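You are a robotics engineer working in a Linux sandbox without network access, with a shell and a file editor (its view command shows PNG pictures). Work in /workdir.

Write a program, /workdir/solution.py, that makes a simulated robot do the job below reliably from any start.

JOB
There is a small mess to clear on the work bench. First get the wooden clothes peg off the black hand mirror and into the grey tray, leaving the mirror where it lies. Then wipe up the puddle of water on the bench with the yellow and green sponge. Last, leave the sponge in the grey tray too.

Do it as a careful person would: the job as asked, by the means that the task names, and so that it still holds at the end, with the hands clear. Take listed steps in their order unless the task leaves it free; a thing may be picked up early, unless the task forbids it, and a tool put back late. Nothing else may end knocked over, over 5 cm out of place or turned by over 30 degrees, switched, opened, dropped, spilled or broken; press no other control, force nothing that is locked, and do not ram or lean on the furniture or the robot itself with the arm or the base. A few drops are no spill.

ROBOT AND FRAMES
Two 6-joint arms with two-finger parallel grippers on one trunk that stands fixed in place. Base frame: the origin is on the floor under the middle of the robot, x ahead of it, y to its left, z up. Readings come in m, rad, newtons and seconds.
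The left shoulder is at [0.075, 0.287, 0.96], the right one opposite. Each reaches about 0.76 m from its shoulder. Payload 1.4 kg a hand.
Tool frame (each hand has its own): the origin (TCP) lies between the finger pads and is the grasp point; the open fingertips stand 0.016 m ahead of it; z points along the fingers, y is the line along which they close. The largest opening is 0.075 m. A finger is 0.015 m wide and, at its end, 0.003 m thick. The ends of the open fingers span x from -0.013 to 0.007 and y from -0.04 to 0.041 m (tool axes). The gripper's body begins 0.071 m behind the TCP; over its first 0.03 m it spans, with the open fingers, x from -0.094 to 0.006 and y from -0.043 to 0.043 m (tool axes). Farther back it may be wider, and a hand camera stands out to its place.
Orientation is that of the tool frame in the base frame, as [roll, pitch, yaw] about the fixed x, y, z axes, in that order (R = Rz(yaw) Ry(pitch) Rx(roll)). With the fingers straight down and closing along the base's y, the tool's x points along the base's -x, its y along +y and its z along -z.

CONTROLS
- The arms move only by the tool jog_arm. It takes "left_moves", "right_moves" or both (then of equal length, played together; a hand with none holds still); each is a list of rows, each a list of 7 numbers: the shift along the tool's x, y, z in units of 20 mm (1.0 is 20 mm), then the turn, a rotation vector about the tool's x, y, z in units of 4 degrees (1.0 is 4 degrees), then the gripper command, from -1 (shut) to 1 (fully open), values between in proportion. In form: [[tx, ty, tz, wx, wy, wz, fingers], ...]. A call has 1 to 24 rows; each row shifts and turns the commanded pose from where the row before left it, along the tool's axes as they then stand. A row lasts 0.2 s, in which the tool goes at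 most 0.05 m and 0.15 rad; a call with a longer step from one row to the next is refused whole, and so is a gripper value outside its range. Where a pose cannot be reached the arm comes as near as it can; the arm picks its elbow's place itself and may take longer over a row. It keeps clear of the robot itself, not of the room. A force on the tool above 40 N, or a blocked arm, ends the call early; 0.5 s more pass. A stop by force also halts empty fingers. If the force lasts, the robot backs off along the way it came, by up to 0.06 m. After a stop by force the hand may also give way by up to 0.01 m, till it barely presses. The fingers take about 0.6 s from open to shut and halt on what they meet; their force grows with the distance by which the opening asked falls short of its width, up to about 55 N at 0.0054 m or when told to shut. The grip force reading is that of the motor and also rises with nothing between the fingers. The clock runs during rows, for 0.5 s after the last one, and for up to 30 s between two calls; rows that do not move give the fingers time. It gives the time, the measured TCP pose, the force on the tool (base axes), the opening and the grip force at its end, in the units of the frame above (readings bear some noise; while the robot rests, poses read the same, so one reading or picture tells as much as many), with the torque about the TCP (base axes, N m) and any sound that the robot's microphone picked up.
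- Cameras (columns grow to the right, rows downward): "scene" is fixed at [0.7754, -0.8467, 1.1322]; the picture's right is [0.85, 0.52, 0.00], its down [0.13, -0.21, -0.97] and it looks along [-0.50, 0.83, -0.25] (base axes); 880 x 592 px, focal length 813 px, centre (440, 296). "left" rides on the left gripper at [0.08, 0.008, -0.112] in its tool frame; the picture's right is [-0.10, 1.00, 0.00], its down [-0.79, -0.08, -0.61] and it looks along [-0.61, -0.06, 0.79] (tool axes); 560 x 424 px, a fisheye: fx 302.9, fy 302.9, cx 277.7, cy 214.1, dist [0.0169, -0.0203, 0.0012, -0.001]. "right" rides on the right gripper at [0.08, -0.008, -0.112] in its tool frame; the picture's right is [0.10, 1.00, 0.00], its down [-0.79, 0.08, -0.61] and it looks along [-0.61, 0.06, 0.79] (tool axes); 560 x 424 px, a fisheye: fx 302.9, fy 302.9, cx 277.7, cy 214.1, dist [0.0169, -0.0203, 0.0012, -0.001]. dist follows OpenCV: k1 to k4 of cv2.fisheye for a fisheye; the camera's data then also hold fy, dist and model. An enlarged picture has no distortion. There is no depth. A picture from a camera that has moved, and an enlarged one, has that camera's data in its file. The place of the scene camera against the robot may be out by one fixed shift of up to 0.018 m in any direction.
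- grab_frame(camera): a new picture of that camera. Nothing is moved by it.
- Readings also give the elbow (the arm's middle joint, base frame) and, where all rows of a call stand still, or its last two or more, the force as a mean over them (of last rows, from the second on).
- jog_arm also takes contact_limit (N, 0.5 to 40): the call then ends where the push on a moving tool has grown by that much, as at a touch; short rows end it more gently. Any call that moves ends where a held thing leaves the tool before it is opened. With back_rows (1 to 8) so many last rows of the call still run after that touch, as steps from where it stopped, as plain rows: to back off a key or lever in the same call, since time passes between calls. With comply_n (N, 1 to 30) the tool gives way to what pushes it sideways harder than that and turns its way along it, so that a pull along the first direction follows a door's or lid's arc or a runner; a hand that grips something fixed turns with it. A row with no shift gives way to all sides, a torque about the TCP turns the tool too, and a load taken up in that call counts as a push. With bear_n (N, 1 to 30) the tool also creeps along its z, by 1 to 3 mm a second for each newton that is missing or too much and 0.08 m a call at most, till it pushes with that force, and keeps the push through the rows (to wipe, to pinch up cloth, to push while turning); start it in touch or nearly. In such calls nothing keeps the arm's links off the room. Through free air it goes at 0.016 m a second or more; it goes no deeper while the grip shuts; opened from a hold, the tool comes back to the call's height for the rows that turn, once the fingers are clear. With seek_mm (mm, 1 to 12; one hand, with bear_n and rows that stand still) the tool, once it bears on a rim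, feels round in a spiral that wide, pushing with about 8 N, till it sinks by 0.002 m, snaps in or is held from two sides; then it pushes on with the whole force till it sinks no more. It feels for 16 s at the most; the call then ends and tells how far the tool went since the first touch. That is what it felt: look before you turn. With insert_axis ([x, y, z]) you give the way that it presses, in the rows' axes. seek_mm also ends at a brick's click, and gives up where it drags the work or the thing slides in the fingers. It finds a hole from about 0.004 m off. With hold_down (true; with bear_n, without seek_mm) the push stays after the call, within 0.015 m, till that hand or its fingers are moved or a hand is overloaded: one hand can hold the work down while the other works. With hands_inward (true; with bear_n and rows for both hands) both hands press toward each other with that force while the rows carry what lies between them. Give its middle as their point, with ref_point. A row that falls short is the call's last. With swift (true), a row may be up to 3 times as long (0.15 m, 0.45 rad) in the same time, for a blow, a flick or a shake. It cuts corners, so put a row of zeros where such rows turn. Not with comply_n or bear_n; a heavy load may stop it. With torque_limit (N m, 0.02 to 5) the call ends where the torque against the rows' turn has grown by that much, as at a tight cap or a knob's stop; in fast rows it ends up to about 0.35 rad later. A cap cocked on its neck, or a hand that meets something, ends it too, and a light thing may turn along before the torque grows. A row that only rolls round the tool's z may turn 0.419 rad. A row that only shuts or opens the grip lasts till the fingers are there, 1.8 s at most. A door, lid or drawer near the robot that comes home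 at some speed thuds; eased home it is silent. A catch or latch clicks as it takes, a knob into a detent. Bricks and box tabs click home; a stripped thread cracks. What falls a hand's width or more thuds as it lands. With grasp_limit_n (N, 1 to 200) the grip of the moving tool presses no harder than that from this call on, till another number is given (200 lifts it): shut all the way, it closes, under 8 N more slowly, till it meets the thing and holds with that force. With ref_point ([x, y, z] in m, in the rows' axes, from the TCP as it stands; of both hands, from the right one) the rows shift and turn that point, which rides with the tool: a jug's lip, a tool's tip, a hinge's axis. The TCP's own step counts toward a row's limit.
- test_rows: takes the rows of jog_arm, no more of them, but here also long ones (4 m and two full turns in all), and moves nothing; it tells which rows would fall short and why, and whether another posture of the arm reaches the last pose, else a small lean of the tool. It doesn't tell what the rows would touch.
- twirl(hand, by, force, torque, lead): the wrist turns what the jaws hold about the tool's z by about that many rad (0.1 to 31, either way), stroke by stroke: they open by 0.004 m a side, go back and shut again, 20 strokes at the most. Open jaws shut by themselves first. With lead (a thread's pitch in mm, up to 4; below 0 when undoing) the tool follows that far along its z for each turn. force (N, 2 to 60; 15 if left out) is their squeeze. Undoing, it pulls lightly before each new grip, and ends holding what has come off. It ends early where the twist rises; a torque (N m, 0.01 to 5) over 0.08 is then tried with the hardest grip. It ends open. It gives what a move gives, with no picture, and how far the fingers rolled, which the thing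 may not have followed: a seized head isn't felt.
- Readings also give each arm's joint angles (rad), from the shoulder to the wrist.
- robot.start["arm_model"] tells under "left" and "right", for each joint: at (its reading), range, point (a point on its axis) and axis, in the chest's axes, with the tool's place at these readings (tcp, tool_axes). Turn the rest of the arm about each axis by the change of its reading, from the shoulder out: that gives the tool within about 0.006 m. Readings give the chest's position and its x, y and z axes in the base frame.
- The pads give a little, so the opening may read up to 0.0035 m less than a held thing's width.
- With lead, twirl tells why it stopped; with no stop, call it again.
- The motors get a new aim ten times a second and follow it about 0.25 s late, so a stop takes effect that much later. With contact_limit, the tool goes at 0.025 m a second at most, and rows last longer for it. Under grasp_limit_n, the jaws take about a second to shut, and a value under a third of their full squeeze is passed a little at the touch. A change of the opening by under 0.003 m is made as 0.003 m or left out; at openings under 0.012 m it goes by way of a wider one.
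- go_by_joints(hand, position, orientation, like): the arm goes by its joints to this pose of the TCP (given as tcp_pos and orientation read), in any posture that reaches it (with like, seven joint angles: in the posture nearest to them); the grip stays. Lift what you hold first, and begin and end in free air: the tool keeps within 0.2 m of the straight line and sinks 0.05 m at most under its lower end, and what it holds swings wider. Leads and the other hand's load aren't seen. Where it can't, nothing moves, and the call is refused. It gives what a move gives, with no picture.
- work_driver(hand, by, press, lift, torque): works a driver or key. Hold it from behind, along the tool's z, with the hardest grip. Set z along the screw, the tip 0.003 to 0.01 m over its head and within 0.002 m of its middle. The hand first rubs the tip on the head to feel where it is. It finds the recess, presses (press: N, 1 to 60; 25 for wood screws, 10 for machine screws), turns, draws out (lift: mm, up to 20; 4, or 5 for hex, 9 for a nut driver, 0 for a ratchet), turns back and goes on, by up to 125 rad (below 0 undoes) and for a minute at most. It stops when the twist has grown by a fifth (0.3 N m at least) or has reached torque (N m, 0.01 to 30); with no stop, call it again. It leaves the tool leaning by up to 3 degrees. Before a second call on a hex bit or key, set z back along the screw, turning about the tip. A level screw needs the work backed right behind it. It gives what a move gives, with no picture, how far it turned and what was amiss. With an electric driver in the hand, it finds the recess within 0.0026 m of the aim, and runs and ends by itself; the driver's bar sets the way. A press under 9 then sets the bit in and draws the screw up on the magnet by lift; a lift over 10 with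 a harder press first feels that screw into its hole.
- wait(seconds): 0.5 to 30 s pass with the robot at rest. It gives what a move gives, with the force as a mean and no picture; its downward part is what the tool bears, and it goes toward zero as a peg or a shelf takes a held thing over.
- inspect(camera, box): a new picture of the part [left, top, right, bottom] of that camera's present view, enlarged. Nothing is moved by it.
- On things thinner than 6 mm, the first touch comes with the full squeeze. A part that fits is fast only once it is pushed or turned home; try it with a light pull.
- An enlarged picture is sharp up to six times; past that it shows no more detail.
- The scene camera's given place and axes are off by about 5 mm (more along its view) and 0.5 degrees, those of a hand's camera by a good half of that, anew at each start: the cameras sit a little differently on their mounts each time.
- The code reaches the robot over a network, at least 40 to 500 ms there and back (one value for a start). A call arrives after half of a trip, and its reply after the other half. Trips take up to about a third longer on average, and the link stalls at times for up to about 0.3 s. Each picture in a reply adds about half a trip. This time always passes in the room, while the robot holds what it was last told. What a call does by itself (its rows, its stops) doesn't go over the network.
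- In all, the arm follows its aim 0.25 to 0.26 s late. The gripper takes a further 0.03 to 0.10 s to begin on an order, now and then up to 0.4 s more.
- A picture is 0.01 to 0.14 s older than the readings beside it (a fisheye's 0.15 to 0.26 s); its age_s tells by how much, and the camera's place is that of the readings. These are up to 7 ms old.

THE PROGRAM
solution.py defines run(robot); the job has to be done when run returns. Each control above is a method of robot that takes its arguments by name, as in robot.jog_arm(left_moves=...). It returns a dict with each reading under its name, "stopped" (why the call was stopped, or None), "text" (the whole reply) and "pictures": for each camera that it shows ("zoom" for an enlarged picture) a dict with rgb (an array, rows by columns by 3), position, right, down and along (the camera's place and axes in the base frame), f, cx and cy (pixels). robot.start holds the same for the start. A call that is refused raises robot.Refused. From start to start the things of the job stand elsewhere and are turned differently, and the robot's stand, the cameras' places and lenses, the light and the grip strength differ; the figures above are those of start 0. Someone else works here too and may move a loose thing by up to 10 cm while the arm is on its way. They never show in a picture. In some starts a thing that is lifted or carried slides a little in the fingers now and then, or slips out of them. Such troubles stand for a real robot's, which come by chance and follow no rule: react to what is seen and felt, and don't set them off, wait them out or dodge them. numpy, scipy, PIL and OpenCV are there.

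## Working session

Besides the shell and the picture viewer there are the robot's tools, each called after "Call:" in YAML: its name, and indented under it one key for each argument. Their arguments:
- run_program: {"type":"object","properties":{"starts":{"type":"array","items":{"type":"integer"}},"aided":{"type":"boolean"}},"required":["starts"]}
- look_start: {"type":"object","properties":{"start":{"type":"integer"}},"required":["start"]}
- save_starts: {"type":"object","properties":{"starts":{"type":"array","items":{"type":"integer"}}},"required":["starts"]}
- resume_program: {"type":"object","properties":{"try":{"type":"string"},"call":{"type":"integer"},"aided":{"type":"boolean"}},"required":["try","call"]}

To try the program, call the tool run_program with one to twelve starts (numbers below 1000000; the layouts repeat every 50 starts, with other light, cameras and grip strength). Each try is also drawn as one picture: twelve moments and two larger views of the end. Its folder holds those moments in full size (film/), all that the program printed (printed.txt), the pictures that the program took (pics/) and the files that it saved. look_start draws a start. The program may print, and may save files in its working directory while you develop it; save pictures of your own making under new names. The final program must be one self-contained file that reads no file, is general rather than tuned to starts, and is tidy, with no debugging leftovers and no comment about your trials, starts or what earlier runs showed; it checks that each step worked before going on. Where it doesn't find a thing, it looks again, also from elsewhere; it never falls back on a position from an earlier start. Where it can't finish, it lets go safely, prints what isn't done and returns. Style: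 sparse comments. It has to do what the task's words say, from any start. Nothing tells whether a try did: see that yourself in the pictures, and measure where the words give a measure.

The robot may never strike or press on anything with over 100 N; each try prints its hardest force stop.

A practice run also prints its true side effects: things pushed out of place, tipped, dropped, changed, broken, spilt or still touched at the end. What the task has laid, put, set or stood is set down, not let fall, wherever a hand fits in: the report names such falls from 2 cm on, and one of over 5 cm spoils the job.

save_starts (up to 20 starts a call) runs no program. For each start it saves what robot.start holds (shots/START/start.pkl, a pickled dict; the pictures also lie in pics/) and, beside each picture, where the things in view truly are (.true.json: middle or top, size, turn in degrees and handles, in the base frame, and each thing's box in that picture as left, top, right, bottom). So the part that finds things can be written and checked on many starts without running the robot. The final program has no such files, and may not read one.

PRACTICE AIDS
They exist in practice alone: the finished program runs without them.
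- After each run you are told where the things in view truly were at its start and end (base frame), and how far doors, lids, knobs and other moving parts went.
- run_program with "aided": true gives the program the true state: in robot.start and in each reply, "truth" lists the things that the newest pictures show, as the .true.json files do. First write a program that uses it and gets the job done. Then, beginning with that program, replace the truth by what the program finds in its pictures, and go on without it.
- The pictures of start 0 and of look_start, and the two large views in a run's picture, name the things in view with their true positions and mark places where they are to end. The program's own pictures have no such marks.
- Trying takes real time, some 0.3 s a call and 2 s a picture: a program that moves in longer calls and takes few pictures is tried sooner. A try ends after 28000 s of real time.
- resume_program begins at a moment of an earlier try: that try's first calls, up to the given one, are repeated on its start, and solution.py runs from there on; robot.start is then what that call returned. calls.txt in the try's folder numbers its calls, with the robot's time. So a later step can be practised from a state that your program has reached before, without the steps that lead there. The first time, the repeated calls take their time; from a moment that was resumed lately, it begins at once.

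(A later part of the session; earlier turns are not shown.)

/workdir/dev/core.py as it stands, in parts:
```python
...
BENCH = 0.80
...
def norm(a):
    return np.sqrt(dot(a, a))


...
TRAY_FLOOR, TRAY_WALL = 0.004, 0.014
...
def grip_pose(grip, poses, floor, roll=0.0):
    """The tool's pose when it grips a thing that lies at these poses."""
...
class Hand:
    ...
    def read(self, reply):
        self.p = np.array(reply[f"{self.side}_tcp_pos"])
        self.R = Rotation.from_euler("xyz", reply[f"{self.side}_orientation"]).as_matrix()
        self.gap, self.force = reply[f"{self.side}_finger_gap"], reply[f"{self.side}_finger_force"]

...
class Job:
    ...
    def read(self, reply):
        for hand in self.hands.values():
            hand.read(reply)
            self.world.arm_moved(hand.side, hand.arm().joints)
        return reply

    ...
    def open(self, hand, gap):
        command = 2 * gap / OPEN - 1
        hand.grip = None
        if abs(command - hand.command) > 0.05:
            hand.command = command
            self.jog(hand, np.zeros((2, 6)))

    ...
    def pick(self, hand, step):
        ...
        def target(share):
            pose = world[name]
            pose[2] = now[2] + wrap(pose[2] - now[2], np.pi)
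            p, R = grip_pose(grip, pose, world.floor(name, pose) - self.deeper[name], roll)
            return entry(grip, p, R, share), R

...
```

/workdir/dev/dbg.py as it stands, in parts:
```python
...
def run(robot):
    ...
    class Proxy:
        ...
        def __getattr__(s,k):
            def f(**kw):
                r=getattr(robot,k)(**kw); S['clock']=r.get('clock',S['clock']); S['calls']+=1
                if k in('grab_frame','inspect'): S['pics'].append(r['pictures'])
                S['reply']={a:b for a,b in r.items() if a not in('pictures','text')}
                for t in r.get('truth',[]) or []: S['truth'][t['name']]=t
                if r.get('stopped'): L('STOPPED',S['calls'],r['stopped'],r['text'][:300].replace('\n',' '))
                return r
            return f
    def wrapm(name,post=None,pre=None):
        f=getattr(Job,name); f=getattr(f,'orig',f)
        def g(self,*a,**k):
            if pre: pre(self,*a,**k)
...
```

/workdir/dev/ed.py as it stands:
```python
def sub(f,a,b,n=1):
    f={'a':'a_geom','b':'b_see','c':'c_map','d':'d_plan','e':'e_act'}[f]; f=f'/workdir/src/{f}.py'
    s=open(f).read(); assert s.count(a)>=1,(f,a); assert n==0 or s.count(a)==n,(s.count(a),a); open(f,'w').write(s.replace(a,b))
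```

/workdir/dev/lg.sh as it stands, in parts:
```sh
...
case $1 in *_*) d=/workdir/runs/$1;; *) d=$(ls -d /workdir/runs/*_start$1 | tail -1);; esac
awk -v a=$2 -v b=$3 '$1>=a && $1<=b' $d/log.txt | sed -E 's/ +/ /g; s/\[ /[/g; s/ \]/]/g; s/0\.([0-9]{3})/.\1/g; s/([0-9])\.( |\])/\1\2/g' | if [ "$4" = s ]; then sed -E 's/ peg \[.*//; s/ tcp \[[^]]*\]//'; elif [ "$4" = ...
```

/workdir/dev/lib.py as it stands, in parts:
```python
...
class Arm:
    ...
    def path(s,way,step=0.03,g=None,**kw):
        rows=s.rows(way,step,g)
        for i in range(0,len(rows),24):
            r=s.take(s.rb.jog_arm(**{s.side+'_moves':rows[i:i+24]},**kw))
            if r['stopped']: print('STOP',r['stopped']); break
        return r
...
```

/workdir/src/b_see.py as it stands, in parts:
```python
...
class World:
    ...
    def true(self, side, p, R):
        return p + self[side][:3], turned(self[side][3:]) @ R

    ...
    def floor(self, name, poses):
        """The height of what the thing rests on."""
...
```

View /workdir/runs/017_start53/film.png

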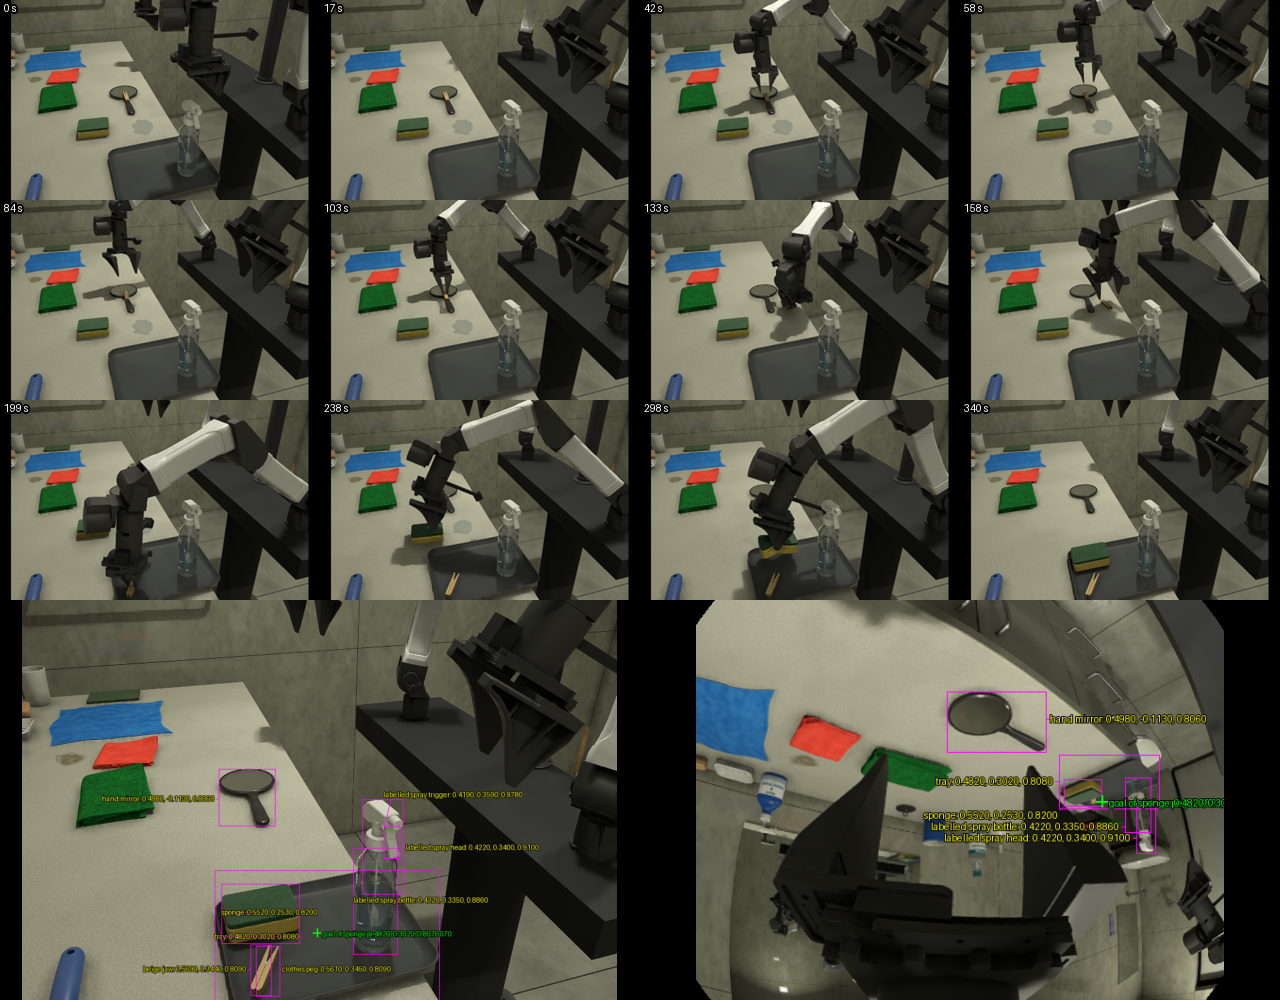

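```bash
cd /workdir; cat > solution.py <<'E'
import numpy as np
def show(r,tag):
    t={x['name']:x for x in r.get('truth',[]) or []}
    print(tag,np.round(r['right_tcp_pos'],4),r['right_finger_gap'],r['right_finger_force'],r['right_contact_force'],{k:(v.get('middle'),v.get('turn')) for k,v in t.items() if k in('hand mirror','clothes peg')})
def run(robot):
    r=robot.wait(seconds=0.5); r2=robot.grab_frame(camera='right'); r['truth']=r2.get('truth'); show(r,'before')
    r=robot.jog_arm(right_moves=[[0,0,0,0,0,0,-1]],grasp_limit_n=15); show(r,'closed')
    r=robot.wait(seconds=0.5); r2=robot.grab_frame(camera='right'); r['truth']=r2.get('truth'); show(r,'rest')
    r=robot.jog_arm(right_moves=[[0,0,0,0,0,0,-.04]]*2); show(r,'opened')
    r=robot.wait(seconds=0.5); r2=robot.grab_frame(camera='right'); r['truth']=r2.get('truth'); show(r,'rest')
E
python3 - <<'E'
import json,glob
print(open(sorted(glob.glob('/workdir/shots/*/pics/*left.true.json'))[0]).read()[:700])
E
```

```text
{"time_s": 0.0, "things": [{"name": "clothes peg", "centre": [0.496, -0.2, 0.817], "size": [0.072, 0.007, 0.01], "yaw": -90.0, "tilt": 1, "foot_top_z": [0.811, 0.822], "box": [105, 254, 138, 265]}, {"name": "tray", "centre": [0.481, 0.242, 0.808], "size": [0.255, 0.205, 0.016], "yaw": 106.0, "tilt": 0, "foot_top_z": [0.8, 0.816], "box": [304, 155, 483, 295]}, {"name": "sponge", "centre": [0.599, -0.017, 0.816], "corners": [[0.653, -0.012, 0.817], [0.574, 0.031, 0.803], [0.545, -0.022, 0.817], [0.624, -0.065, 0.829]], "top_z": 0.832, "box": [214, 270, 267, 319]}, {"name": "hand mirror", "centre": [0.5, -0.2, 0.806], "size": [0.235, 0.115, 0.012], "yaw": -90.0, "tilt": 0, "foot_top_z": [0.8, 0
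```

Call:
resume_program:
  try: "017_start53"
  call: 26
  aided: true

```text
start 53: the program ran to its end; ended at 58 s after 8 calls; force stops 0; side effects: sponge was laid on the spill, not wiped over it; picture: runs/018_start53/film.png
truly, at the start (base frame, m): clothes peg middle [0.496, -0.1, 0.817], turned -90.0 degrees; tray middle [0.48, 0.303, 0.808], turned 1.0 degrees; sponge middle [0.636, 0.08, 0.816]; hand mirror middle [0.5, -0.1, 0.806], turned -90.0 degrees; labelled spray head middle [0.42, 0.341, 0.91], turned -82.0 degrees; labelled spray trigger middle [0.417, 0.36, 0.978], turned to -0.0 degrees (shut 0.0, open 22.0); labelled spray bottle middle [0.421, 0.335, 0.886], turned -82.0 degrees; top left drawer middle [0.59, 0.235, 0.667], slid to 0.0 (shut 0.0, open 0.4); beige jaw middle [0.504, -0.096, 0.817], turned to -0.0 degrees (shut 0.0, open 16.0)
truly, at the end (base frame, m): clothes peg middle [0.496, -0.104, 0.817], turned -91.0 degrees; tray middle [0.48, 0.303, 0.808], turned 1.0 degrees; sponge middle [0.636, 0.08, 0.816]; hand mirror middle [0.499, -0.106, 0.806], turned -92.0 degrees; beige jaw middle [0.504, -0.101, 0.817], turned to -0.0 degrees (shut 0.0, open 16.0); labelled spray trigger middle [0.417, 0.36, 0.978], turned to -0.0 degrees (shut 0.0, open 22.0); labelled spray head middle [0.42, 0.341, 0.91], turned -82.0 degrees; labelled spray bottle middle [0.421, 0.335, 0.886], turned -82.0 degrees; cleaning cloth middle [0.759, -0.188, 0.809], its own corners [[0.7, -0.09, 0.802], [0.699, -0.105, 0.807], [0.684, -0.104, 0.81], [0.709, -0.093, 0.816]], 29% lying open; top left drawer middle [0.59, 0.235, 0.667], slid to 0.0 (shut 0.0, open 0.4); cleaning cloth middle [0.739, -0.396, 0.806],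 its own corners [[0.686, -0.325, 0.802], [0.682, -0.335, 0.802], [0.682, -0.333, 0.806], [0.691, -0.326, 0.807]], 27% lying open; left cupboard door middle [0.409, -0.108, 0.431], turned to 0.0 degrees (shut 0.0, open 95.0)
truly, parts that move: labelled spray trigger turns from 0 (shut) to 22 (open) degrees: -0 at the start, -0 to -0 on the way, -0 at the end; top left drawer slides from 0 (shut) to 400 (open) mm: 0 at the start, 0 to 0 on the way, 0 at the end; beige jaw turns from 0 (shut) to 16 (open) degrees: -0 at the start, -0 to -0 on the way, -0 at the end; left cupboard door turns from 0 (shut) to 95 (open) degrees: 0 at the start, 0 to 0 on the way, 0 at the end
before [ 0.5037 -0.0992  0.8298] 0.036 0.1 [-0.3, -0.3, 1.3] {'clothes peg': (None, None), 'hand mirror': (None, None)}
closed [ 0.5039 -0.096   0.8286] 0.0132 13.8 [2.2, 0.5, 2.2] {'clothes peg': (None, None), 'hand mirror': (None, None)}
rest [ 0.5039 -0.096   0.8286] 0.013 14.5 [2.4, 0.8, 3.3] {'clothes peg': (None, None), 'hand mirror': (None, None)}
opened [ 0.5039 -0.0961  0.8285] 0.036 0.1 [0.7, 0.2, 1.4] {'clothes peg': (None, None), 'hand mirror': (None, None)}
rest [ 0.5038 -0.0962  0.8284] 0.036 0.0 [0.0, 0.4, 1.5] {'clothes peg': (None, None), 'hand mirror': (None, None)}
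```

```bash
cd /workdir; cat src/b_see.py
```

```text
# ---------------------------------------------------------------- pictures

DARK, LIGHT, SLATE, GREEN, YELLOW, TAN = range(6)
FINGERTIPS = np.array([[0.0046, -0.039, 0.0145], [0.0046, 0.039, 0.0145]])


class View:
    """A picture of a hand camera, with a map for each colour that matters."""

    def __init__(self, picture, hand):
        self.side, self.p, self.R = hand.side, hand.p, hand.R
        self.rgb = np.asarray(picture["rgb"], np.float32)
        self.f, self.centre = picture["f"], np.array([picture["cx"], picture["cy"]])
        self.lens = picture.get("dist") if picture.get("model") == "fisheye" else None
        u, _, vt = np.linalg.svd(vec(picture["right"], picture["down"], picture["along"]))
        self.axes = hand.R.T @ u @ vt
        self.mount = hand.R.T @ (np.array(picture["position"]) - hand.p) + hand.mount_error
        self.hidden = np.zeros(self.rgb.shape[:2], np.uint8)
        self.camera = self.camera_for(np.zeros(6))

    def camera_for(self, fix):
        R = turned(fix[3:]) @ self.R
        return self.p + fix[:3] + R @ self.mount, R @ self.axes

    def pixels(self, points, camera=None):
        place, axes = camera or self.camera
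        x = (points - place) @ axes
        off = np.hypot(x[..., 0], x[..., 1]) + 1e-12
        angle = np.minimum(np.arctan2(off, x[..., 2]), 1.45)
        if self.lens is None:
            radius = np.tan(angle)
        else:
            radius = angle * np.polyval(np.r_[self.lens[::-1], 1], angle * angle)
        return self.centre + x[..., :2] * (self.f * radius / off)[..., None]

    def sample(self, image, points):
        """The image's values at points in the room; NaN where they can't be seen."""
        u, v = np.moveaxis(self.pixels(points).astype(int), -1, 0)
        h, w = self.hidden.shape
        u, v = np.clip(u, 0, w - 1), np.clip(v, 0, h - 1)
        return np.where(self.hidden[v, u], np.nan, image[v, u])

    def cover(self, mask, points, margin=0, camera=None):
        hull = cv2.convexHull(np.round(self.pixels(points, camera) - 0.5).astype(np.int32))
        cv2.fillConvexPoly(mask, hull, 1)
        if margin:
            cv2.polylines(mask, [hull], True, 1, 2 * margin)

    def hide_balls(self, centres, radii):
        place, axes = self.camera
        for centre, radius in zip(centres, radii):
            ray = centre - place
            if ray @ axes[:, 2] > 0.2 * norm(ray):
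                across = np.linalg.svd(ray[None])[2][1:]
                self.cover(self.hidden, centre + radius * mix(*across, np.arange(12) * np.pi / 6))

    def hide_gripper(self, gap):
        camera, g = (self.mount, self.axes), gap / 2
        for s in (1, -1):
            corners = [(0.005, g, 0.016), (0.005, g + 0.004, 0.016), (-0.013, g, 0.016),
                       (0.004, g, -0.071), (0.004, g + 0.038, -0.068), (-0.09, g, -0.071)]
            self.cover(self.hidden, np.array(corners) * (1, s, 1), 5, camera)
        self.cover(self.hidden, grid([-0.094, 0.006], [-0.06, 0, 0.06], [-0.12, -0.071]), 5, camera)
        h, w = self.hidden.shape
        cv2.rectangle(self.hidden, (0, 0), (w - 1, h - 1), 1, 4)
        if self.lens is not None:
            rows, columns = np.indices((h, w))
            self.hidden[np.hypot(columns - self.centre[0], rows - self.centre[1]) > 1.03 * self.f] = 1

    def bench_colour(self):
        points = at_height(grid(np.arange(0.4, 0.7, 0.005), np.arange(-0.35, 0.3, 0.005)), BENCH)
        colours = vec(*(self.sample(self.rgb[..., i], points) for i in range(3)))
        light = colours.mean(1)
        low, high = np.nanpercentile(light, [50, 90])
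        return colours[(light >= low) & (light <= high)].mean(0)

    def tints(self, blur):
        """Brightness, red against green and blue against red, all relative to the bench."""
        rgb = cv2.GaussianBlur(self.rgb, (0, 0), blur) / self.white
        red, green, blue = np.moveaxis(np.log(rgb + 0.04), -1, 0)
        return rgb.mean(-1), red - green, blue - red

    def develop(self, white):
        self.white = np.float32(white)
        light, warm, cool = self.tints(1.0)
        dark = -np.log(light + 0.04) / 0.7 * ramp(warm, -0.45, -0.2)
        slate = ramp(cool, 0.02, 0.07) * ramp(light, 0.85, 0.65) * ramp(warm, -0.2, -0.1)
        lit = ramp(light, 0.06, 0.12)
        green = ramp(warm, -0.08, -0.2) * ramp(warm, -0.95, -0.75) * ramp(cool + warm, 0.05, -0.05)
        woody = ramp(warm + 0.26 * cool, -0.03, 0.02)
        brown = ramp(warm, 0.4, 0.3) * ramp(warm, 0.0, 0.05) * lit
        self.maps = np.array([dark, -1.5 * dark, (slate + dark) / 2, green,
                              brown * ramp(cool, -0.25, -0.5) * (1 - woody),
                              brown * ramp(cool, -0.15, -0.28) * woody])
        r, g, b = np.moveaxis(cv2.GaussianBlur(self.rgb, (0, 0), 0.7) / self.white, -1, 0)
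        self.linear = np.array([-g, g, -g, g - r, r - b, r - b])


def mount_error(views):
    """How far the camera sits off its stated place, from where it shows the open fingertips."""
    view = views[-1]
    grey = np.max([v.rgb.mean(2) for v in views], 0)
    expected = view.pixels(FINGERTIPS, (view.mount, view.axes))
    found = []
    for u, v in expected.astype(int) - 18:
        patch = cv2.resize(grey[v:v + 44, u:u + 36], None, fx=4, fy=4, interpolation=cv2.INTER_CUBIC)
        finger, behind = np.percentile(patch[-24:], 10), np.percentile(patch[:100], 30)
        _, labels = cv2.connectedComponents(np.uint8(patch < finger + 0.4 * (behind - finger)))
        rows, columns = np.nonzero(labels == 1 + np.bincount(labels[-1], minlength=2)[1:].argmax())
        if behind < 1.5 * finger or not len(rows) or not 0 < rows.min() < 140:
            return None
        tip = columns[rows == rows.min() + 12]
        if np.ptp(tip) > 56:
            return None
        found.append((u + (tip.mean() + 0.5) / 4, v + rows.min() / 4))
    slopes = vec(*((view.pixels(FINGERTIPS, (view.mount + 1e-3 * d, view.axes)) - expected).ravel()
                   for d in np.eye(3)))
    miss = (np.array(found) - expected).ravel()
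    return 1e-3 * np.linalg.solve(slopes.T @ slopes + 0.1 * np.eye(3), slopes.T @ miss)


# ---------------------------------------------------------------- finding things

# An edge lies at height `far` where it faces away from the camera, else at `near`.
Edges = namedtuple("Edges", "points normals far near colour")
Marks = namedtuple("Marks", "name index z at across pixel visible")
Model = namedtuple("Model", "edges band period slack step")


def edges_of(*rings):
    parts = [(p[keep], n[keep], *(np.full(keep.sum(), v) for v in (far, near, colour)))
             for (p, n), far, near, colour, (start, end) in rings
             for keep in [(p[:, 0] > start) & (p[:, 0] < end)]]
    return Edges(*(np.concatenate(column) for column in zip(*parts)))


WHOLE = (-1, 1)
FRONT = vec(0.0, np.linspace(-0.45, 0.2, 27)), np.tile([-1.0, 0.0], (27, 1))
MODELS = {
    "front": Model(edges_of((FRONT, -0.003, -0.003, LIGHT, WHOLE)), 0.010, 2 * np.pi, 0.004, 0.006),
    "tray": Model(edges_of((TRAY.outline(0.016), 0.016, 0.006, SLATE, WHOLE)),
                  0.013, np.pi, 0.002, 0.010),
    "mirror": Model(edges_of((DISC.outline(0.009), 0.010, 0.002, DARK, (0.012, 1)),
                             (HANDLE.outline(0.009), 0.0075, 0.002, DARK, (-1, -0.045))),
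                    0.007, 2 * np.pi, 0.001, 0.007),
    "sponge": Model(edges_of((SPONGE.outline(0.008), 0.032, 0.026, GREEN, WHOLE),
                             (SPONGE.outline(0.008), np.nan, 0.0015, YELLOW, WHOLE)),
                    0.008, np.pi, 0.0007, 0.007),
    "peg": Model(edges_of((PEG.outline(0.005), 0.011, 0.001, TAN, WHOLE)), 0.005, np.pi, 0.002, 0.004),
}
LOOSE = ("sponge", "peg")
OFFSETS = np.array([7, 4, 10, 50, 15, 35, 3, 2, 2, 11, 4, 2, 4, 15, 4]) / 1000
SPREADS = {**{side: np.ones(6) for side in SIGN}, **{f"{side} offsets": OFFSETS for side in SIGN},
           **{name: np.full(3, 0.1) for name in MODELS}}
ENDS = np.cumsum([len(spread) for spread in SPREADS.values()])
SLOTS = {name: slice(end - len(spread), end) for (name, spread), end in zip(SPREADS.items(), ENDS)}


class World:
    """Poses of the things and errors of both hands' readings, with their joint uncertainty."""

    def __init__(self):
        self.state = np.zeros(ENDS[-1])
        self.cov = np.diag(np.concatenate(list(SPREADS.values())) ** 2)
        self.joints = dict.fromkeys(SIGN, np.full(6, 99.0))
        self.known, self.lost = set(), set()
        self.bottle_spot = None
        self.water = np.zeros((0, 2))
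        self.clutter = np.zeros((0, 2))
        self.sponge_spot = None
        self.wipes, self.failed = 0, []

    def __getitem__(self, name):
        return self.state[SLOTS[name]].copy()

    @property
    def bottle(self):
        return to_world(self["tray"], self.bottle_spot[None])[0]

    def true(self, side, p, R):
        return p + self[side][:3], turned(self[side][3:]) @ R

    def reading(self, side, p, R):
        return p - self[side][:3], turned(-self[side][3:]) @ R

    def loosen(self, name, shift, turn):
        index = np.arange(len(self.state))[SLOTS[name]]
        self.cov[index, index] += np.repeat([shift, turn], (3, 3) if name in SIGN else (2, 1)) ** 2

    def arm_moved(self, side, joints):
        """Carry what the offsets explain of a hand's error over to its new posture; the rest fades."""
        before, slot = self.joints[side], SLOTS[side]
        keep = np.exp(-norm(joints - before) / 0.6)
        step = np.eye(len(self.state))
        step[slot, slot] *= keep
        step[slot, SLOTS[f"{side} offsets"]] = error_slopes(side, joints) - keep * error_slopes(side, before)
        self.state, self.cov, self.joints[side] = step @ self.state, step @ self.cov @ step.T, joints
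        self.loosen(side, *np.sqrt(1 - keep ** 2) * np.array([0.0025, 0.01]))

    def set(self, name, pose):
        self.state[SLOTS[name]] = pose
        self.cov[SLOTS[name]] = 0
        self.cov[:, SLOTS[name]] = 0
        self.loosen(name, 0.05, 0.3)
        self.known.add(name)

    def pin(self, name):
        """Tie the map to one thing, so that later pictures correct the hands instead."""
        slot = SLOTS[name]
        self.cov -= self.cov[:, slot] @ np.linalg.solve(self.cov[slot, slot], self.cov[slot])
        self.loosen(name, 0.0005, 0.004)

    def in_tray(self, name):
        outline = to_world(self[name], SLABS[name][0].outline(0.012)[0])
        return self.distance("tray", outline).max() < -0.005

    def distance(self, name, points):
        local = to_local(self[name], points)
        return np.min([slab.distance(local) for slab in SLABS[name]], 0)

    def floor(self, name, poses):
        """The height of what the thing rests on."""
        z = np.full(poses.shape[:-1], BENCH)
        if name in LOOSE and "tray" in self.known:
            z = np.where(self.distance("tray", poses) < -TRAY_WALL, BENCH + TRAY_FLOOR, z)
        if name == "peg" and "mirror" in self.known:
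            z = np.where(self.distance("mirror", poses) < 0.004, BENCH + DISC.height, z)
        return z

    def corners(self, name, pose=None, floor=None):
        """Points round each solid part of a thing."""
        pose = self[name] if pose is None else pose
        floor = self.floor(name, pose) if floor is None else floor
        rings = [(to_world(pose, slab.outline(0.012)[0]), slab.height) for slab in SLABS[name]]
        return [np.vstack([at_height(ring, floor), at_height(ring, floor + h)]) for ring, h in rings]

    def bottle_balls(self):
        heights = np.arange(0.02, 0.2, 0.017)
        return vec(*self.bottle, BENCH + heights), np.where(heights > 0.16, 0.042, 0.028)

    def edge_points(self, view, name, poses):
        """Outline points in the room and their normals; NaN heights where no edge shows."""
        edges = MODELS[name].edges
        points = to_world(poses, edges.points)
        normals = to_world(poses * (0, 0, 1), edges.normals)
        facing = dot(view.camera[0][:2] - points, normals)
        z = np.where(facing > 0, edges.near, edges.far)
        z[(edges.colour == YELLOW) & (facing < 0.03)] = np.nan
        if name == "peg" and "mirror" in self.known:
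            local = to_local(self["mirror"], points)
            end = np.abs(edges.normals[:, 0]) > 0.3
            mirrored = (DISC.distance(local) < 0) | end & (HANDLE.distance(local) < 0)
            z[mirrored & (facing > 0.02)] = np.nan
        slant = -0.4 * facing / norm(view.camera[0][:2] - points)
        return at_height(points, z + self.floor(name, poses)[..., None]), at_height(normals, slant)

    def match(self, view, name, poses):
        """The best of these poses, how well its outline shows, and how much of it is in view."""
        model = MODELS[name]
        points, normals = self.edge_points(view, name, poses)
        real = np.isfinite(points[..., 2])
        points = np.nan_to_num(points)
        score, count = np.zeros(len(poses)), np.zeros(len(poses))
        weakest = np.ones(len(poses))
        for colour in np.unique(model.edges.colour):
            k = model.edges.colour == colour
            step = model.band * normals[:, k]
            contrast = (view.sample(view.maps[colour], points[:, k] - step)
                        - view.sample(view.maps[colour], points[:, k] + step))
            usable = real[:, k] & np.isfinite(contrast)
            hits = np.where(usable, np.clip(contrast / 0.7, -0.3, 1), 0).sum(1)
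            weakest = np.minimum(weakest, (hits + 2) / (usable.sum(1) + 2))
            score, count = score + hits, count + usable.sum(1)
        share = count / real.sum(1).clip(1)
        quality = np.minimum(score / (count + 3), 1.6 * weakest)
        best = np.argmax(quality * (0.6 + 0.4 * share))
        return poses[best], quality[best], share[best]

    def match_near(self, view, name, pose, reach):
        step = MODELS[name].step
        shifts = np.arange(-reach, reach + 1e-6, step / 1.5)
        along = [0.0] if name == "front" else shifts
        return self.match(view, name, pose + grid(shifts, along, rad([-8, -4, 0, 4, 8])))

    def match_anywhere(self, view, name):
        model = MODELS[name]
        if name == "front":
            return self.match(view, name, grid(np.arange(0.2, 0.5, 0.005), [0], rad(np.arange(-12, 13, 2))))
        spots = grid(*(np.arange(*span, model.step) for span in WORK_AREA))
        top, colour = model.edges.far[0], model.edges.colour[0]
        z = self.floor(name, spots) + top
        offsets = [(0, 0), (0, 3), (3, 0), (0, -3), (-3, 0)] if name in ("tray", "mirror") else [(0, 0)]
        shade = [view.sample(view.maps[colour], at_height(spots + model.band * np.array(o), z))
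                 for o in offsets]
        ray, slab = view.camera[0] - at_height(spots, z), SLABS[name][0]
        size = slab.length * slab.width * view.f ** 2 * ray[:, 2] / norm(ray) ** 3
        spots = spots[(size > 90) & ((np.array(shade) > 0.5).sum(0) >= (4 if name == "tray" else 1))]
        poses = [vec(*spots.T, yaw) for yaw in np.arange(0, model.period, rad(10)) if len(spots)]
        tries = sorted((self.match(view, name, p) for p in poses), key=lambda t: -t[1] * (0.6 + 0.4 * t[2]))
        return self.match_near(view, name, tries[0][0], model.step) if tries else (None, 0, 0)

    def edge_marks(self, view, name, pose, reach):
        """Where the outline's points show in the picture, searched across the outline."""
        edges = MODELS[name].edges
        points, normals = self.edge_points(view, name, pose)
        index = np.flatnonzero(np.isfinite(points[:, 2]))
        index = index[np.isfinite(view.sample(view.hidden, points[index]))]
        points, normals = points[index], normals[index]
        at = view.pixels(points)
        along = view.pixels(points + 1e-3 * np.cross(UP, normals)) - at
        across = vec(-along[:, 1], along[:, 0]) / norm(along)[:, None].clip(1e-9)
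        across *= np.sign(dot(view.pixels(points + 1e-3 * normals) - at, across))[:, None]
        pixel = norm(points - view.camera[0]) / view.f
        steps = np.arange(-30, 30.1, 0.5)
        u, v = np.moveaxis(at[:, None] + steps[:, None] * across[:, None] - 0.5, -1, 0)
        where = [np.broadcast_to(edges.colour[index, None], u.shape), v, u]
        soft, sharp = (map_coordinates(m, where, order=1, mode="nearest") for m in (view.maps, view.linear))
        soft[map_coordinates(view.hidden, [v, u], order=0, cval=1) > 0] = np.nan
        drop = np.nan_to_num(soft[:, :-10] + soft[:, 2:-8] - soft[:, 8:-2] - soft[:, 10:]) / 2
        off = steps[5:-5] / np.clip(reach / pixel, 2.5, 24)[:, None]
        pick = np.where(np.abs(off) <= 1, drop * (1 - 0.4 * off ** 2), 0).argmax(1)
        rows = np.arange(len(index))[:, None]
        window = pick[:, None] + np.arange(11)
        slope = np.maximum(-np.diff(sharp[rows, window]), 0) ** 3 + 1e-12
        shift = dot(slope, steps[window[:, 1:]] - 0.25) / slope.sum(1)
        good = drop[rows[:, 0], pick] > 0.28
        return Marks(name, index[good], points[good, 2], (at + shift[:, None] * across)[good],
                     across[good], pixel[good], np.isfinite(soft[:, 55:66]).all(1).sum())

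    def adjust(self, view, marks, state, reach):
        """Weigh the marks against what was known before."""
        def misses(x):
            points = np.vstack([at_height(to_world(x[SLOTS[name]], MODELS[name].edges.points[index]), z)
                                for name, index, z, *_ in marks])
            return dot(view.pixels(points, view.camera_for(x[SLOTS[view.side]])) - at, across) * pixel

        at, across, pixel = map(np.concatenate, zip(*((m.at, m.across, m.pixel) for m in marks)))
        sigma = pixel + np.concatenate([np.full(len(m.index), MODELS[m.name].slack) for m in marks])
        prior, slopes = np.linalg.inv(self.cov), np.zeros((len(at), len(state)))
        active = np.r_[(SLOTS[view.side], *(SLOTS[m.name] for m in marks))]
        for scale in (2 * reach, reach / 2, reach / 4):
            miss = misses(state)
            slopes[:, active] = vec(*((misses(state + 1e-5 * d) - miss) / 1e-5 for d in np.eye(len(state))[active]))
            weight = 1 / (sigma ** 2 * (1 + (miss / np.maximum(scale, 0.6 * sigma)) ** 2))
            total = prior + slopes.T * weight @ slopes
            state = state - np.linalg.solve(total, prior @ (state - self.state) + slopes.T @ (weight * miss))
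        close = np.split(np.abs(misses(state)) < sigma.clip(0.003), np.cumsum([len(m.index) for m in marks]))
        return state, total, {m.name: c.sum() / (m.visible + 3) for m, c in zip(marks, close)}

    def fitted(self, view, rough, found=None):
        """A copy that has taken in the outlines near these rough poses, and how well each fits."""
        world = deepcopy(self)
        if found:
            world.set(found, rough[found])
        state, total, fits = world.state, np.linalg.inv(world.cov), {}
        for reach in (0.014, 0.012, 0.008, 0.005, 0.003) if rough else ():
            marks = [world.edge_marks(view, name, pose, reach) for name, pose in rough.items()]
            state, total, fits = world.adjust(view, marks, state, reach)
            view.camera = view.camera_for(state[SLOTS[view.side]])
            rough = {name: state[SLOTS[name]] for name in rough}
        world.state, world.cov = state, np.linalg.inv(total)
        view.camera = view.camera_for(world[view.side])
        return world, fits

    def observe(self, view, held):
        """Take in a picture; gives the names of the things that it shows."""
        for name in self.known - {"front"}:
            self.loosen(name, *((0.006, 0.08) if name in LOOSE else (0.0005, 0.004)))
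        reach = np.clip(3 * np.sqrt(self.cov.diagonal()[SLOTS[view.side]][:2].max()), 0.02, 0.04)
        rough, in_view, before = {}, set(), set(self.known)
        for name in (name for name in MODELS if name not in held):
            if name in self.known:
                pose, quality, share = self.match_near(view, name, self[name], reach)
                if self.match(view, name, self[name][None])[2] > 0.5:
                    in_view.add(name)
            else:
                pose, quality, share = self.match_anywhere(view, name)
                if quality < 0.5 or share < 0.5:
                    continue
                self.set(name, pose)
            if quality > 0.35 and share > 0.15:
                rough[name] = pose
        world, fits = self.fitted(view, rough)
        while fits and min(fits.values()) < 0.55:
            view.camera = view.camera_for(self[view.side])
            del rough[min(fits, key=fits.get)]
            world, fits = self.fitted(view, rough)
        for name in SLABS:
            if name in held or fits.get(name, 0) > 0.7 or name not in in_view | self.lost:
                continue
            pose, quality, share = world.match_anywhere(view, name)
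            if quality > 0.5 and share > 0.5:
                pose[2] = self[name][2] + wrap(pose[2] - self[name][2], MODELS[name].period)
                other, again = self.fitted(view, {**{n: world[n] for n in fits}, name: pose}, name)
                if again[name] > max(0.7, fits.get(name, 0) + 0.1):
                    self.set(name, pose)
                    world, fits = other, again
                view.camera = view.camera_for(world[view.side])
        self.state, self.cov, self.known = world.state, world.cov, before | set(fits)
        self.lost = (self.lost | in_view) - set(fits)
        view.fits = fits
        return set(fits)
```

```bash
cd /workdir; cat src/c_map.py; cat dev/mk.sh dev/ed.py
```

```text
def find_bottle(world, views):
    """Where the spray bottle stands in the tray: busy from every side, with a white head."""
    spots = grid(np.arange(-0.12, 0.12, 0.004), np.arange(-0.096, 0.096, 0.004))
    spots = spots[TRAY.distance(spots) < -0.03]
    scores = []
    for view, tray in views:
        light, warm, cool = view.tints(0.8)
        shade = np.log(light + 0.04)
        busy = np.hypot(*np.gradient(shade)) + np.maximum(-warm - 0.04, 0).clip(0, 0.08)
        busy = ramp(cv2.GaussianBlur(busy, (0, 0), 2.0), 0.015, 0.05)
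        white = ramp(cool, 0.01, 0.045) * ramp(warm, -0.08, -0.04) * ramp(light, 0.4, 0.6)
        feet = to_world(tray, spots)[:, None]
        ray = feet - view.camera[0][:2]
        side = vec(-ray[..., 1], ray[..., 0]) / norm(ray)[..., None]
        parts = []
        for image, widths, heights in ((busy, (-0.018, 0, 0.018), np.arange(0.006, 0.1, 0.012)),
                                       (white, (-0.007, 0, 0.007), np.arange(0.16, 0.205, 0.008))):
            across, z = grid(widths, heights).T
            values = view.sample(image, at_height(feet + across[:, None] * side, BENCH + z))
            parts.append(np.nan_to_num(values, nan=0.4).mean(1))
        scores.append(parts[0] + 0.5 * parts[1])
    score = np.mean(scores, 0)
    best = score > score.max() - 0.04
    return spots[best].mean(0), score.max() - np.median(score)


CELL = 0.002
CELLS = grid(*(np.arange(*span, CELL) for span in WORK_AREA))
CELL_ROWS = len(np.arange(*WORK_AREA[0], CELL))


def bare_bench(world, view, held):
    """A picture mask of what isn't covered by one of the known things."""
    mask = view.hidden.copy()
    for name in set(SLABS) & world.known - set(held):
        for part in world.corners(name):
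            margin = 0.003 * view.f / norm(part.mean(0) - view.camera[0])
            view.cover(mask, part, int(2.5 + margin))
    return mask == 0


def tint_map(world, view, held, blur):
    """Brightness and tints of each bare cell of the bench; NaN where it can't be seen."""
    bare = bare_bench(world, view, held)
    points = at_height(CELLS, BENCH)
    maps = np.array([view.sample(np.where(bare, image, np.nan), points) for image in view.tints(blur)])
    maps[:, to_local(world["front"], CELLS)[:, 0] < 0.01] = np.nan
    return maps


def wetness(maps):
    """Near 1 on water, which takes a little red out of the bench's colour in light and shade alike."""
    light, warm, cool = maps
    return ramp(warm, -0.008, -0.03) * ramp(warm, -0.1, -0.07) * ramp(cool, -0.03, 0.0) * ramp(light, 0.2, 0.3)


def patches(mask, least_area):
    """The cells of each connected patch, largest first."""
    mask = cv2.morphologyEx(np.uint8(mask).reshape(CELL_ROWS, -1), cv2.MORPH_OPEN, np.ones((2, 2)))
    count, labels = cv2.connectedComponents(mask)
    found = [CELLS[labels.ravel() == i] for i in range(1, count)]
    return sorted((p for p in found if len(p) * CELL ** 2 > least_area), key=len, reverse=True)


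def find_puddle(world, maps):
    """Cells that look wet in at least two views and dry in hardly any."""
    wet = np.array([wetness(m) for m in maps])
    count = np.isfinite(wet).sum(0)
    mask = (np.nansum(wet, 0) > 0.5 * count) & ((wet > 0.4).sum(0) >= np.minimum(count, 2).clip(1))
    found = patches(mask & (CELLS[:, 1] < world["tray"][1]), 0.4e-4)
    if not found or len(found[0]) * CELL ** 2 < 5e-4:
        return CELLS[:0]
    return np.vstack([p for p in found if norm(p.mean(0) - found[0].mean(0)) < 0.07])


def water_left(maps, area, spill, before, drop):
    """The wet cells of this area, and the share of the spill's place that was in view."""
    wet = wetness(maps)
    inside = cKDTree(area).query(CELLS, distance_upper_bound=CELL)[0] < CELL / 2
    index = cKDTree(CELLS)
    unseen = before[np.isnan(wet[index.query(before)[1]])]
    left = np.vstack([unseen, *patches(inside & (wet > 0.6), drop)])
    return left, np.isfinite(wet[index.query(spill)[1]]).mean()


cd /workdir; cat src/*.py > dev/core.py; python3 -m pyflakes dev/core.py 2>/dev/null; python3 -c "import sys; sys.path.insert(0,'dev'); import core"
if [ "$1" = final ]; then cp dev/core.py solution.py; else printf 'import sys\nsys.path.insert(0,"/workdir/dev")\nfrom dbg import run\n' > solution.py; fi
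def sub(f,a,b,n=1):
    f={'a':'a_geom','b':'b_see','c':'c_map','d':'d_plan','e':'e_act'}[f]; f=f'/workdir/src/{f}.py'
    s=open(f).read(); assert s.count(a)>=1,(f,a); assert n==0 or s.count(a)==n,(s.count(a),a); open(f,'w').write(s.replace(a,b))
```

```bash
cd /workdir; python3 - <<'E'
import sys; sys.path.insert(0,'dev')
from ed import sub
sub('e',"""            p, R = grip_pose(grip, pose, world.floor(name, pose) - self.deeper[name], roll)
            return entry""","""            floor = world.floor(name, pose)
            spare = 0.0016 if floor > BENCH + TRAY_FLOOR else 0.0
            p, R = grip_pose(grip, pose, floor + spare - self.deeper[name], roll)
            return entry""")
s=open('dev/dbg.py').read()
s=s.replace("""                for t in r.get('truth',[]) or []: S['truth'][t['name']]=t
""","""                for t in r.get('truth',[]) or []:
                    o=S['truth'].get(t['name']); n=t['name']
                    if o and n in('tray','hand mirror','labelled spray bottle'):
                        if norm(np.array(t['centre'])-o['centre'])>.0012 or abs(t['yaw']-o['yaw'])>1.1: L('TRUE',n,o['centre'],o['yaw'],'->',t['centre'],t['yaw'],'#',S['calls'])
                        else: continue
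                    S['truth'][n]=t
""")
open('dev/dbg.py','w').write(s)
E
bash dev/mk.sh; cat dev/sum.py
```

```text
import sys,glob,re
for d in sorted(glob.glob(f'/workdir/runs/{sys.argv[1]}_start*'),key=lambda s:int(s.split('start')[1])):
    out=[];plan='';worst=0
    for l in open(d+'/log.txt'):
        t=l.split()
        if len(t)<2: continue
        if t[1]=='plan' and 'None' not in l:
            m=re.search(r'([\d.]+) (left|right) pitch (\S+) back (\S+) wipe (\w+) kind (\w+)',l); plan=f"{m[2][0]}{m[3]}{'b' if float(m[4]) else ''}"; fin=m[6]
        elif t[1]=='TAKE': out.append('|'+t[2][0].upper())
        elif t[1]=='WIPE': out.append('wipe:'+plan)
        elif t[1]=='PUT': out.append(fin+':'+plan)
        elif t[1]=='DRAG': out.append('drag:'+plan)
        elif t[1]=='MOVED': out.append(f'[{t[0]}s moved '+' '.join(t[2:]).replace('.','')+']')
        elif t[1]=='WATER': out.append('w'+t[2])
        elif t[1]=='STOPPED': out.append('STOP#'+t[2])
        elif t[1]=='PRINT' and 'Done' not in l: out.append(f'<{t[0]}s '+' '.join(t[2:]).replace('; looking again','')[:50]+'>')
        elif t[1]=='Traceback': out.append('CRASH')
        elif t[1]=='END': out.append(f'| {t[0]}s {t[3]}c {t[5]}l')
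    print(d.split('start')[1],' '.join(out))
```

Call:
run_program:
  starts: [52,53,58,64]
  aided: true

```text
start 52: the program ran to its end; ended at 264 s after 159 calls; force stops 0; side effects: none; picture: runs/019_start52/film.png
truly, at the start (base frame, m): clothes peg middle [0.496, -0.1, 0.817], turned -90.0 degrees; tray middle [0.495, 0.301, 0.808], turned 6.0 degrees; sponge middle [0.633, -0.022, 0.816]; hand mirror middle [0.5, -0.1, 0.806], turned -90.0 degrees; labelled spray head middle [0.432, 0.333, 0.91], turned -77.0 degrees; labelled spray trigger middle [0.428, 0.352, 0.978], turned to -0.0 degrees (shut 0.0, open 22.0); labelled spray bottle middle [0.433, 0.328, 0.886], turned -77.0 degrees; beige jaw middle [0.504, -0.096, 0.817], turned to -0.0 degrees (shut 0.0, open 16.0)
truly, at the end (base frame, m): clothes peg middle [0.436, 0.247, 0.809], turned 67.0 degrees; tray middle [0.495, 0.301, 0.808], turned 6.0 degrees; sponge middle [0.564, 0.259, 0.82]; hand mirror middle [0.5, -0.1, 0.806], turned -90.0 degrees; labelled spray trigger middle [0.428, 0.352, 0.978], turned to -0.0 degrees (shut 0.0, open 22.0); labelled spray head middle [0.432, 0.333, 0.91], turned -77.0 degrees; labelled spray bottle middle [0.434, 0.328, 0.886], turned -77.0 degrees; beige jaw middle [0.428, 0.247, 0.809], turned to -0.0 degrees (shut 0.0, open 16.0)
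truly, parts that move: labelled spray trigger turns from 0 (shut) to 22 (open) degrees: -0 at the start, -0 to -0 on the way, -0 at the end; beige jaw turns from 0 (shut) to 16 (open) degrees: -0 at the start, -0 to -0 on the way, -0 at the end; top left drawer slides from 0 (shut) to 400 (open) mm: 0 at the start, 0 to 0 on the way, 0 at the end; left cupboard door turns from 0 (shut) to 95 (open) degrees: 0 at the start, 0 to 0 on the way, 0 at the end; middle left drawer slides from 0 (shut) to 400 (open) mm: 0 at the start, 0 to 0 on the way, 0 at the end
Done: peg and sponge are in the tray, and the bench is dry.

start 53: the program ran to its end; ended at 279 s after 156 calls; force stops 0; side effects: none; picture: runs/019_start53/film.png
truly, at the start (base frame, m): clothes peg middle [0.496, -0.1, 0.817], turned -90.0 degrees; tray middle [0.48, 0.303, 0.808], turned 1.0 degrees; sponge middle [0.636, 0.08, 0.816]; hand mirror middle [0.5, -0.1, 0.806], turned -90.0 degrees; labelled spray head middle [0.42, 0.341, 0.91], turned -82.0 degrees; labelled spray trigger middle [0.417, 0.36, 0.978], turned to -0.0 degrees (shut 0.0, open 22.0); labelled spray bottle middle [0.421, 0.335, 0.886], turned -82.0 degrees; top left drawer middle [0.59, 0.235, 0.667], slid to 0.0 (shut 0.0, open 0.4); beige jaw middle [0.504, -0.096, 0.817], turned to -0.0 degrees (shut 0.0, open 16.0)
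truly, at the end (base frame, m): clothes peg middle [0.564, 0.339, 0.809], turned 60.0 degrees; tray middle [0.483, 0.302, 0.808], turned 0.0 degrees; sponge middle [0.546, 0.252, 0.82]; hand mirror middle [0.499, -0.1, 0.806], turned -90.0 degrees; labelled spray trigger middle [0.42, 0.359, 0.978], turned to -0.0 degrees (shut 0.0, open 22.0); labelled spray head middle [0.423, 0.34, 0.91], turned -82.0 degrees; labelled spray bottle middle [0.423, 0.334, 0.886], turned -82.0 degrees; beige jaw middle [0.556, 0.34, 0.809], turned to -0.0 degrees (shut 0.0, open 16.0)
truly, parts that move: labelled spray trigger turns from 0 (shut) to 22 (open) degrees: -0 at the start, -0 to -0 on the way, -0 at the end; top left drawer slides from 0 (shut) to 400 (open) mm: 0 at the start, 0 to 0 on the way, 0 at the end; beige jaw turns from 0 (shut) to 16 (open) degrees: -0 at the start, -0 to -0 on the way, -0 at the end; left cupboard door turns from 0 (shut) to 95 (open) degrees: 0 at the start, 0 to 0 on the way, 0 at the end; middle left drawer slides from 0 (shut) to 400 (open) mm: 0 at the start, 0 to 0 on the way, 0 at the end
Done: peg and sponge are in the tray, and the bench is dry.

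start 58: the program ran to its end; ended at 277 s after 175 calls; force stops 0; side effects: none; picture: runs/019_start58/film.png
truly, at the start (base frame, m): clothes peg middle [0.446, -0.2, 0.817], turned -90.0 degrees; tray middle [0.47, 0.234, 0.808], turned 102.0 degrees; sponge middle [0.552, 0.027, 0.816]; hand mirror middle [0.45, -0.2, 0.806], turned -90.0 degrees; labelled spray trigger middle [0.426, 0.162, 0.978], turned to -0.0 degrees (shut 0.0, open 22.0); labelled spray head middle [0.444, 0.168, 0.91], turned 19.0 degrees; labelled spray bottle middle [0.45, 0.17, 0.886], turned 19.0 degrees; beige jaw middle [0.454, -0.196, 0.817], turned to -0.0 degrees (shut 0.0, open 16.0); top left drawer middle [0.54, 0.135, 0.667], slid to 0.0 (shut 0.0, open 0.4)
truly, at the end (base frame, m): clothes peg middle [0.408, 0.296, 0.809], turned 57.0 degrees; tray middle [0.47, 0.234, 0.808], turned 102.0 degrees; sponge middle [0.483, 0.289, 0.82]; hand mirror middle [0.449, -0.2, 0.806], turned -90.0 degrees; labelled spray trigger middle [0.427, 0.162, 0.978], turned to -0.0 degrees (shut 0.0, open 22.0); labelled spray head middle [0.445, 0.168, 0.91], turned 19.0 degrees; beige jaw middle [0.4, 0.297, 0.809], turned to -0.0 degrees (shut 0.0, open 16.0); labelled spray bottle middle [0.45, 0.17, 0.886], turned 19.0 degrees
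truly, parts that move: labelled spray trigger turns from 0 (shut) to 22 (open) degrees: -0 at the start, -0 to -0 on the way, -0 at the end; beige jaw turns from 0 (shut) to 16 (open) degrees: -0 at the start, -0 to -0 on the way, -0 at the end; top left drawer slides from 0 (shut) to 400 (open) mm: 0 at the start, 0 to 0 on the way, 0 at the end; left cupboard door turns from 0 (shut) to 95 (open) degrees: 0 at the start, 0 to 0 on the way, 0 at the end; middle left drawer slides from 0 (shut) to 400 (open) mm: 0 at the start, 0 to 0 on the way, 0 at the end
Done: peg and sponge are in the tray, and the bench is dry.

start 64: the program ran to its end; ended at 276 s after 177 calls; force stops 0; side effects: none; picture: runs/019_start64/film.png
truly, at the start (base frame, m): clothes peg middle [0.496, -0.15, 0.817], turned -90.0 degrees; tray middle [0.485, 0.279, 0.808], turned 116.0 degrees; sponge middle [0.625, -0.05, 0.816]; hand mirror middle [0.5, -0.15, 0.806], turned -90.0 degrees; labelled spray trigger middle [0.46, 0.198, 0.978], turned to -0.0 degrees (shut 0.0, open 22.0); labelled spray head middle [0.476, 0.209, 0.91], turned 33.0 degrees; labelled spray bottle middle [0.481, 0.212, 0.886], turned 33.0 degrees; beige jaw middle [0.504, -0.146, 0.817], turned to -0.0 degrees (shut 0.0, open 16.0)
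truly, at the end (base frame, m): clothes peg middle [0.413, 0.323, 0.809], turned 70.0 degrees; tray middle [0.485, 0.279, 0.808], turned 116.0 degrees; sponge middle [0.493, 0.322, 0.82]; hand mirror middle [0.499, -0.15, 0.806], turned -90.0 degrees; labelled spray trigger middle [0.461, 0.198, 0.978], turned to -0.0 degrees (shut 0.0, open 22.0); labelled spray head middle [0.476, 0.209, 0.91], turned 33.0 degrees; beige jaw middle [0.405, 0.322, 0.809], turned to -0.0 degrees (shut 0.0, open 16.0); labelled spray bottle middle [0.481, 0.212, 0.886], turned 33.0 degrees
truly, parts that move: labelled spray trigger turns from 0 (shut) to 22 (open) degrees: -0 at the start, -0 to -0 on the way, -0 at the end; beige jaw turns from 0 (shut) to 16 (open) degrees: -0 at the start, -0 to -0 on the way, -0 at the end; top left drawer slides from 0 (shut) to 400 (open) mm: 0 at the start, 0 to 0 on the way, 0 at the end; left cupboard door turns from 0 (shut) to 95 (open) degrees: 0 at the start, 0 to 0 on the way, 0 at the end; middle left drawer slides from 0 (shut) to 400 (open) mm: 0 at the start, 0 to 0 on the way, 0 at the end
Done: peg and sponge are in the tray, and the bench is dry.
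```

```bash
cd /workdir; python3 dev/sum.py 019; for s in 52 53 58 64; do echo == $s; grep -B4 -A1 TRUE runs/019_start$s/log.txt | sed -E 's/ +/ /g; s/ sp \[.*//' | cut -c1-150; done
```

```text
52 |P tray:l42 |S drag:r45 |S drag:l45 |S wipe:l28 tray:l28 w0 w0 | 263s 159c 28l
53 |P bench:r18 |P tray:l10 |S drag:l45 |S wipe:l28 tray:l28 w0 w0 | 278s 156c 30l
58 |P bench:r10 |P tray:l10 |S drag:r45 |S wipe:l35 tray:l35 w0 w0 | 276s 175c 30l
64 |P bench:r10 |P tray:l10 |S drag:r45 |S wipe:l42 tray:l42 w0 w0 | 276s 177c 29l
== 52
== 53
 132 move l 1 [0.552 0.341 0.864] err [-0.3 0.4 0.2] 0.2 gap 0.0130 16.1N D 0.497 # 71
 132 look 13 l t0.9 fix [10. -2. 2.] [-0.8 -1.4 2.1] tcp [0.557 0.338 0.866]
 136 move l 1 [0.559 0.34 0.848] err [ 0.8 -0.7 1.5] 0.5 gap 0.0130 16.0N D 0.494 # 74
 139 move l 1 [0.568 0.341 0.822] err [-1. -0. 2.4] 0.4 gap 0.0130 16.0N D 0.498 # 76
 140 TRUE tray [0.48, 0.303, 0.808] 1.0 -> [0.483, 0.302, 0.808] 0.0 # 77
 140 TRUE labelled spray bottle [0.421, 0.335, 0.886] -82.0 -> [0.423, 0.334, 0.886] -82.0 # 77
 144 move l 1 [0.564 0.336 0.834] err [ 0.8 0.9 -5.8] 0.6 gap 0.0360 0.1N D 0.500 # 79
== 58
== 64
```

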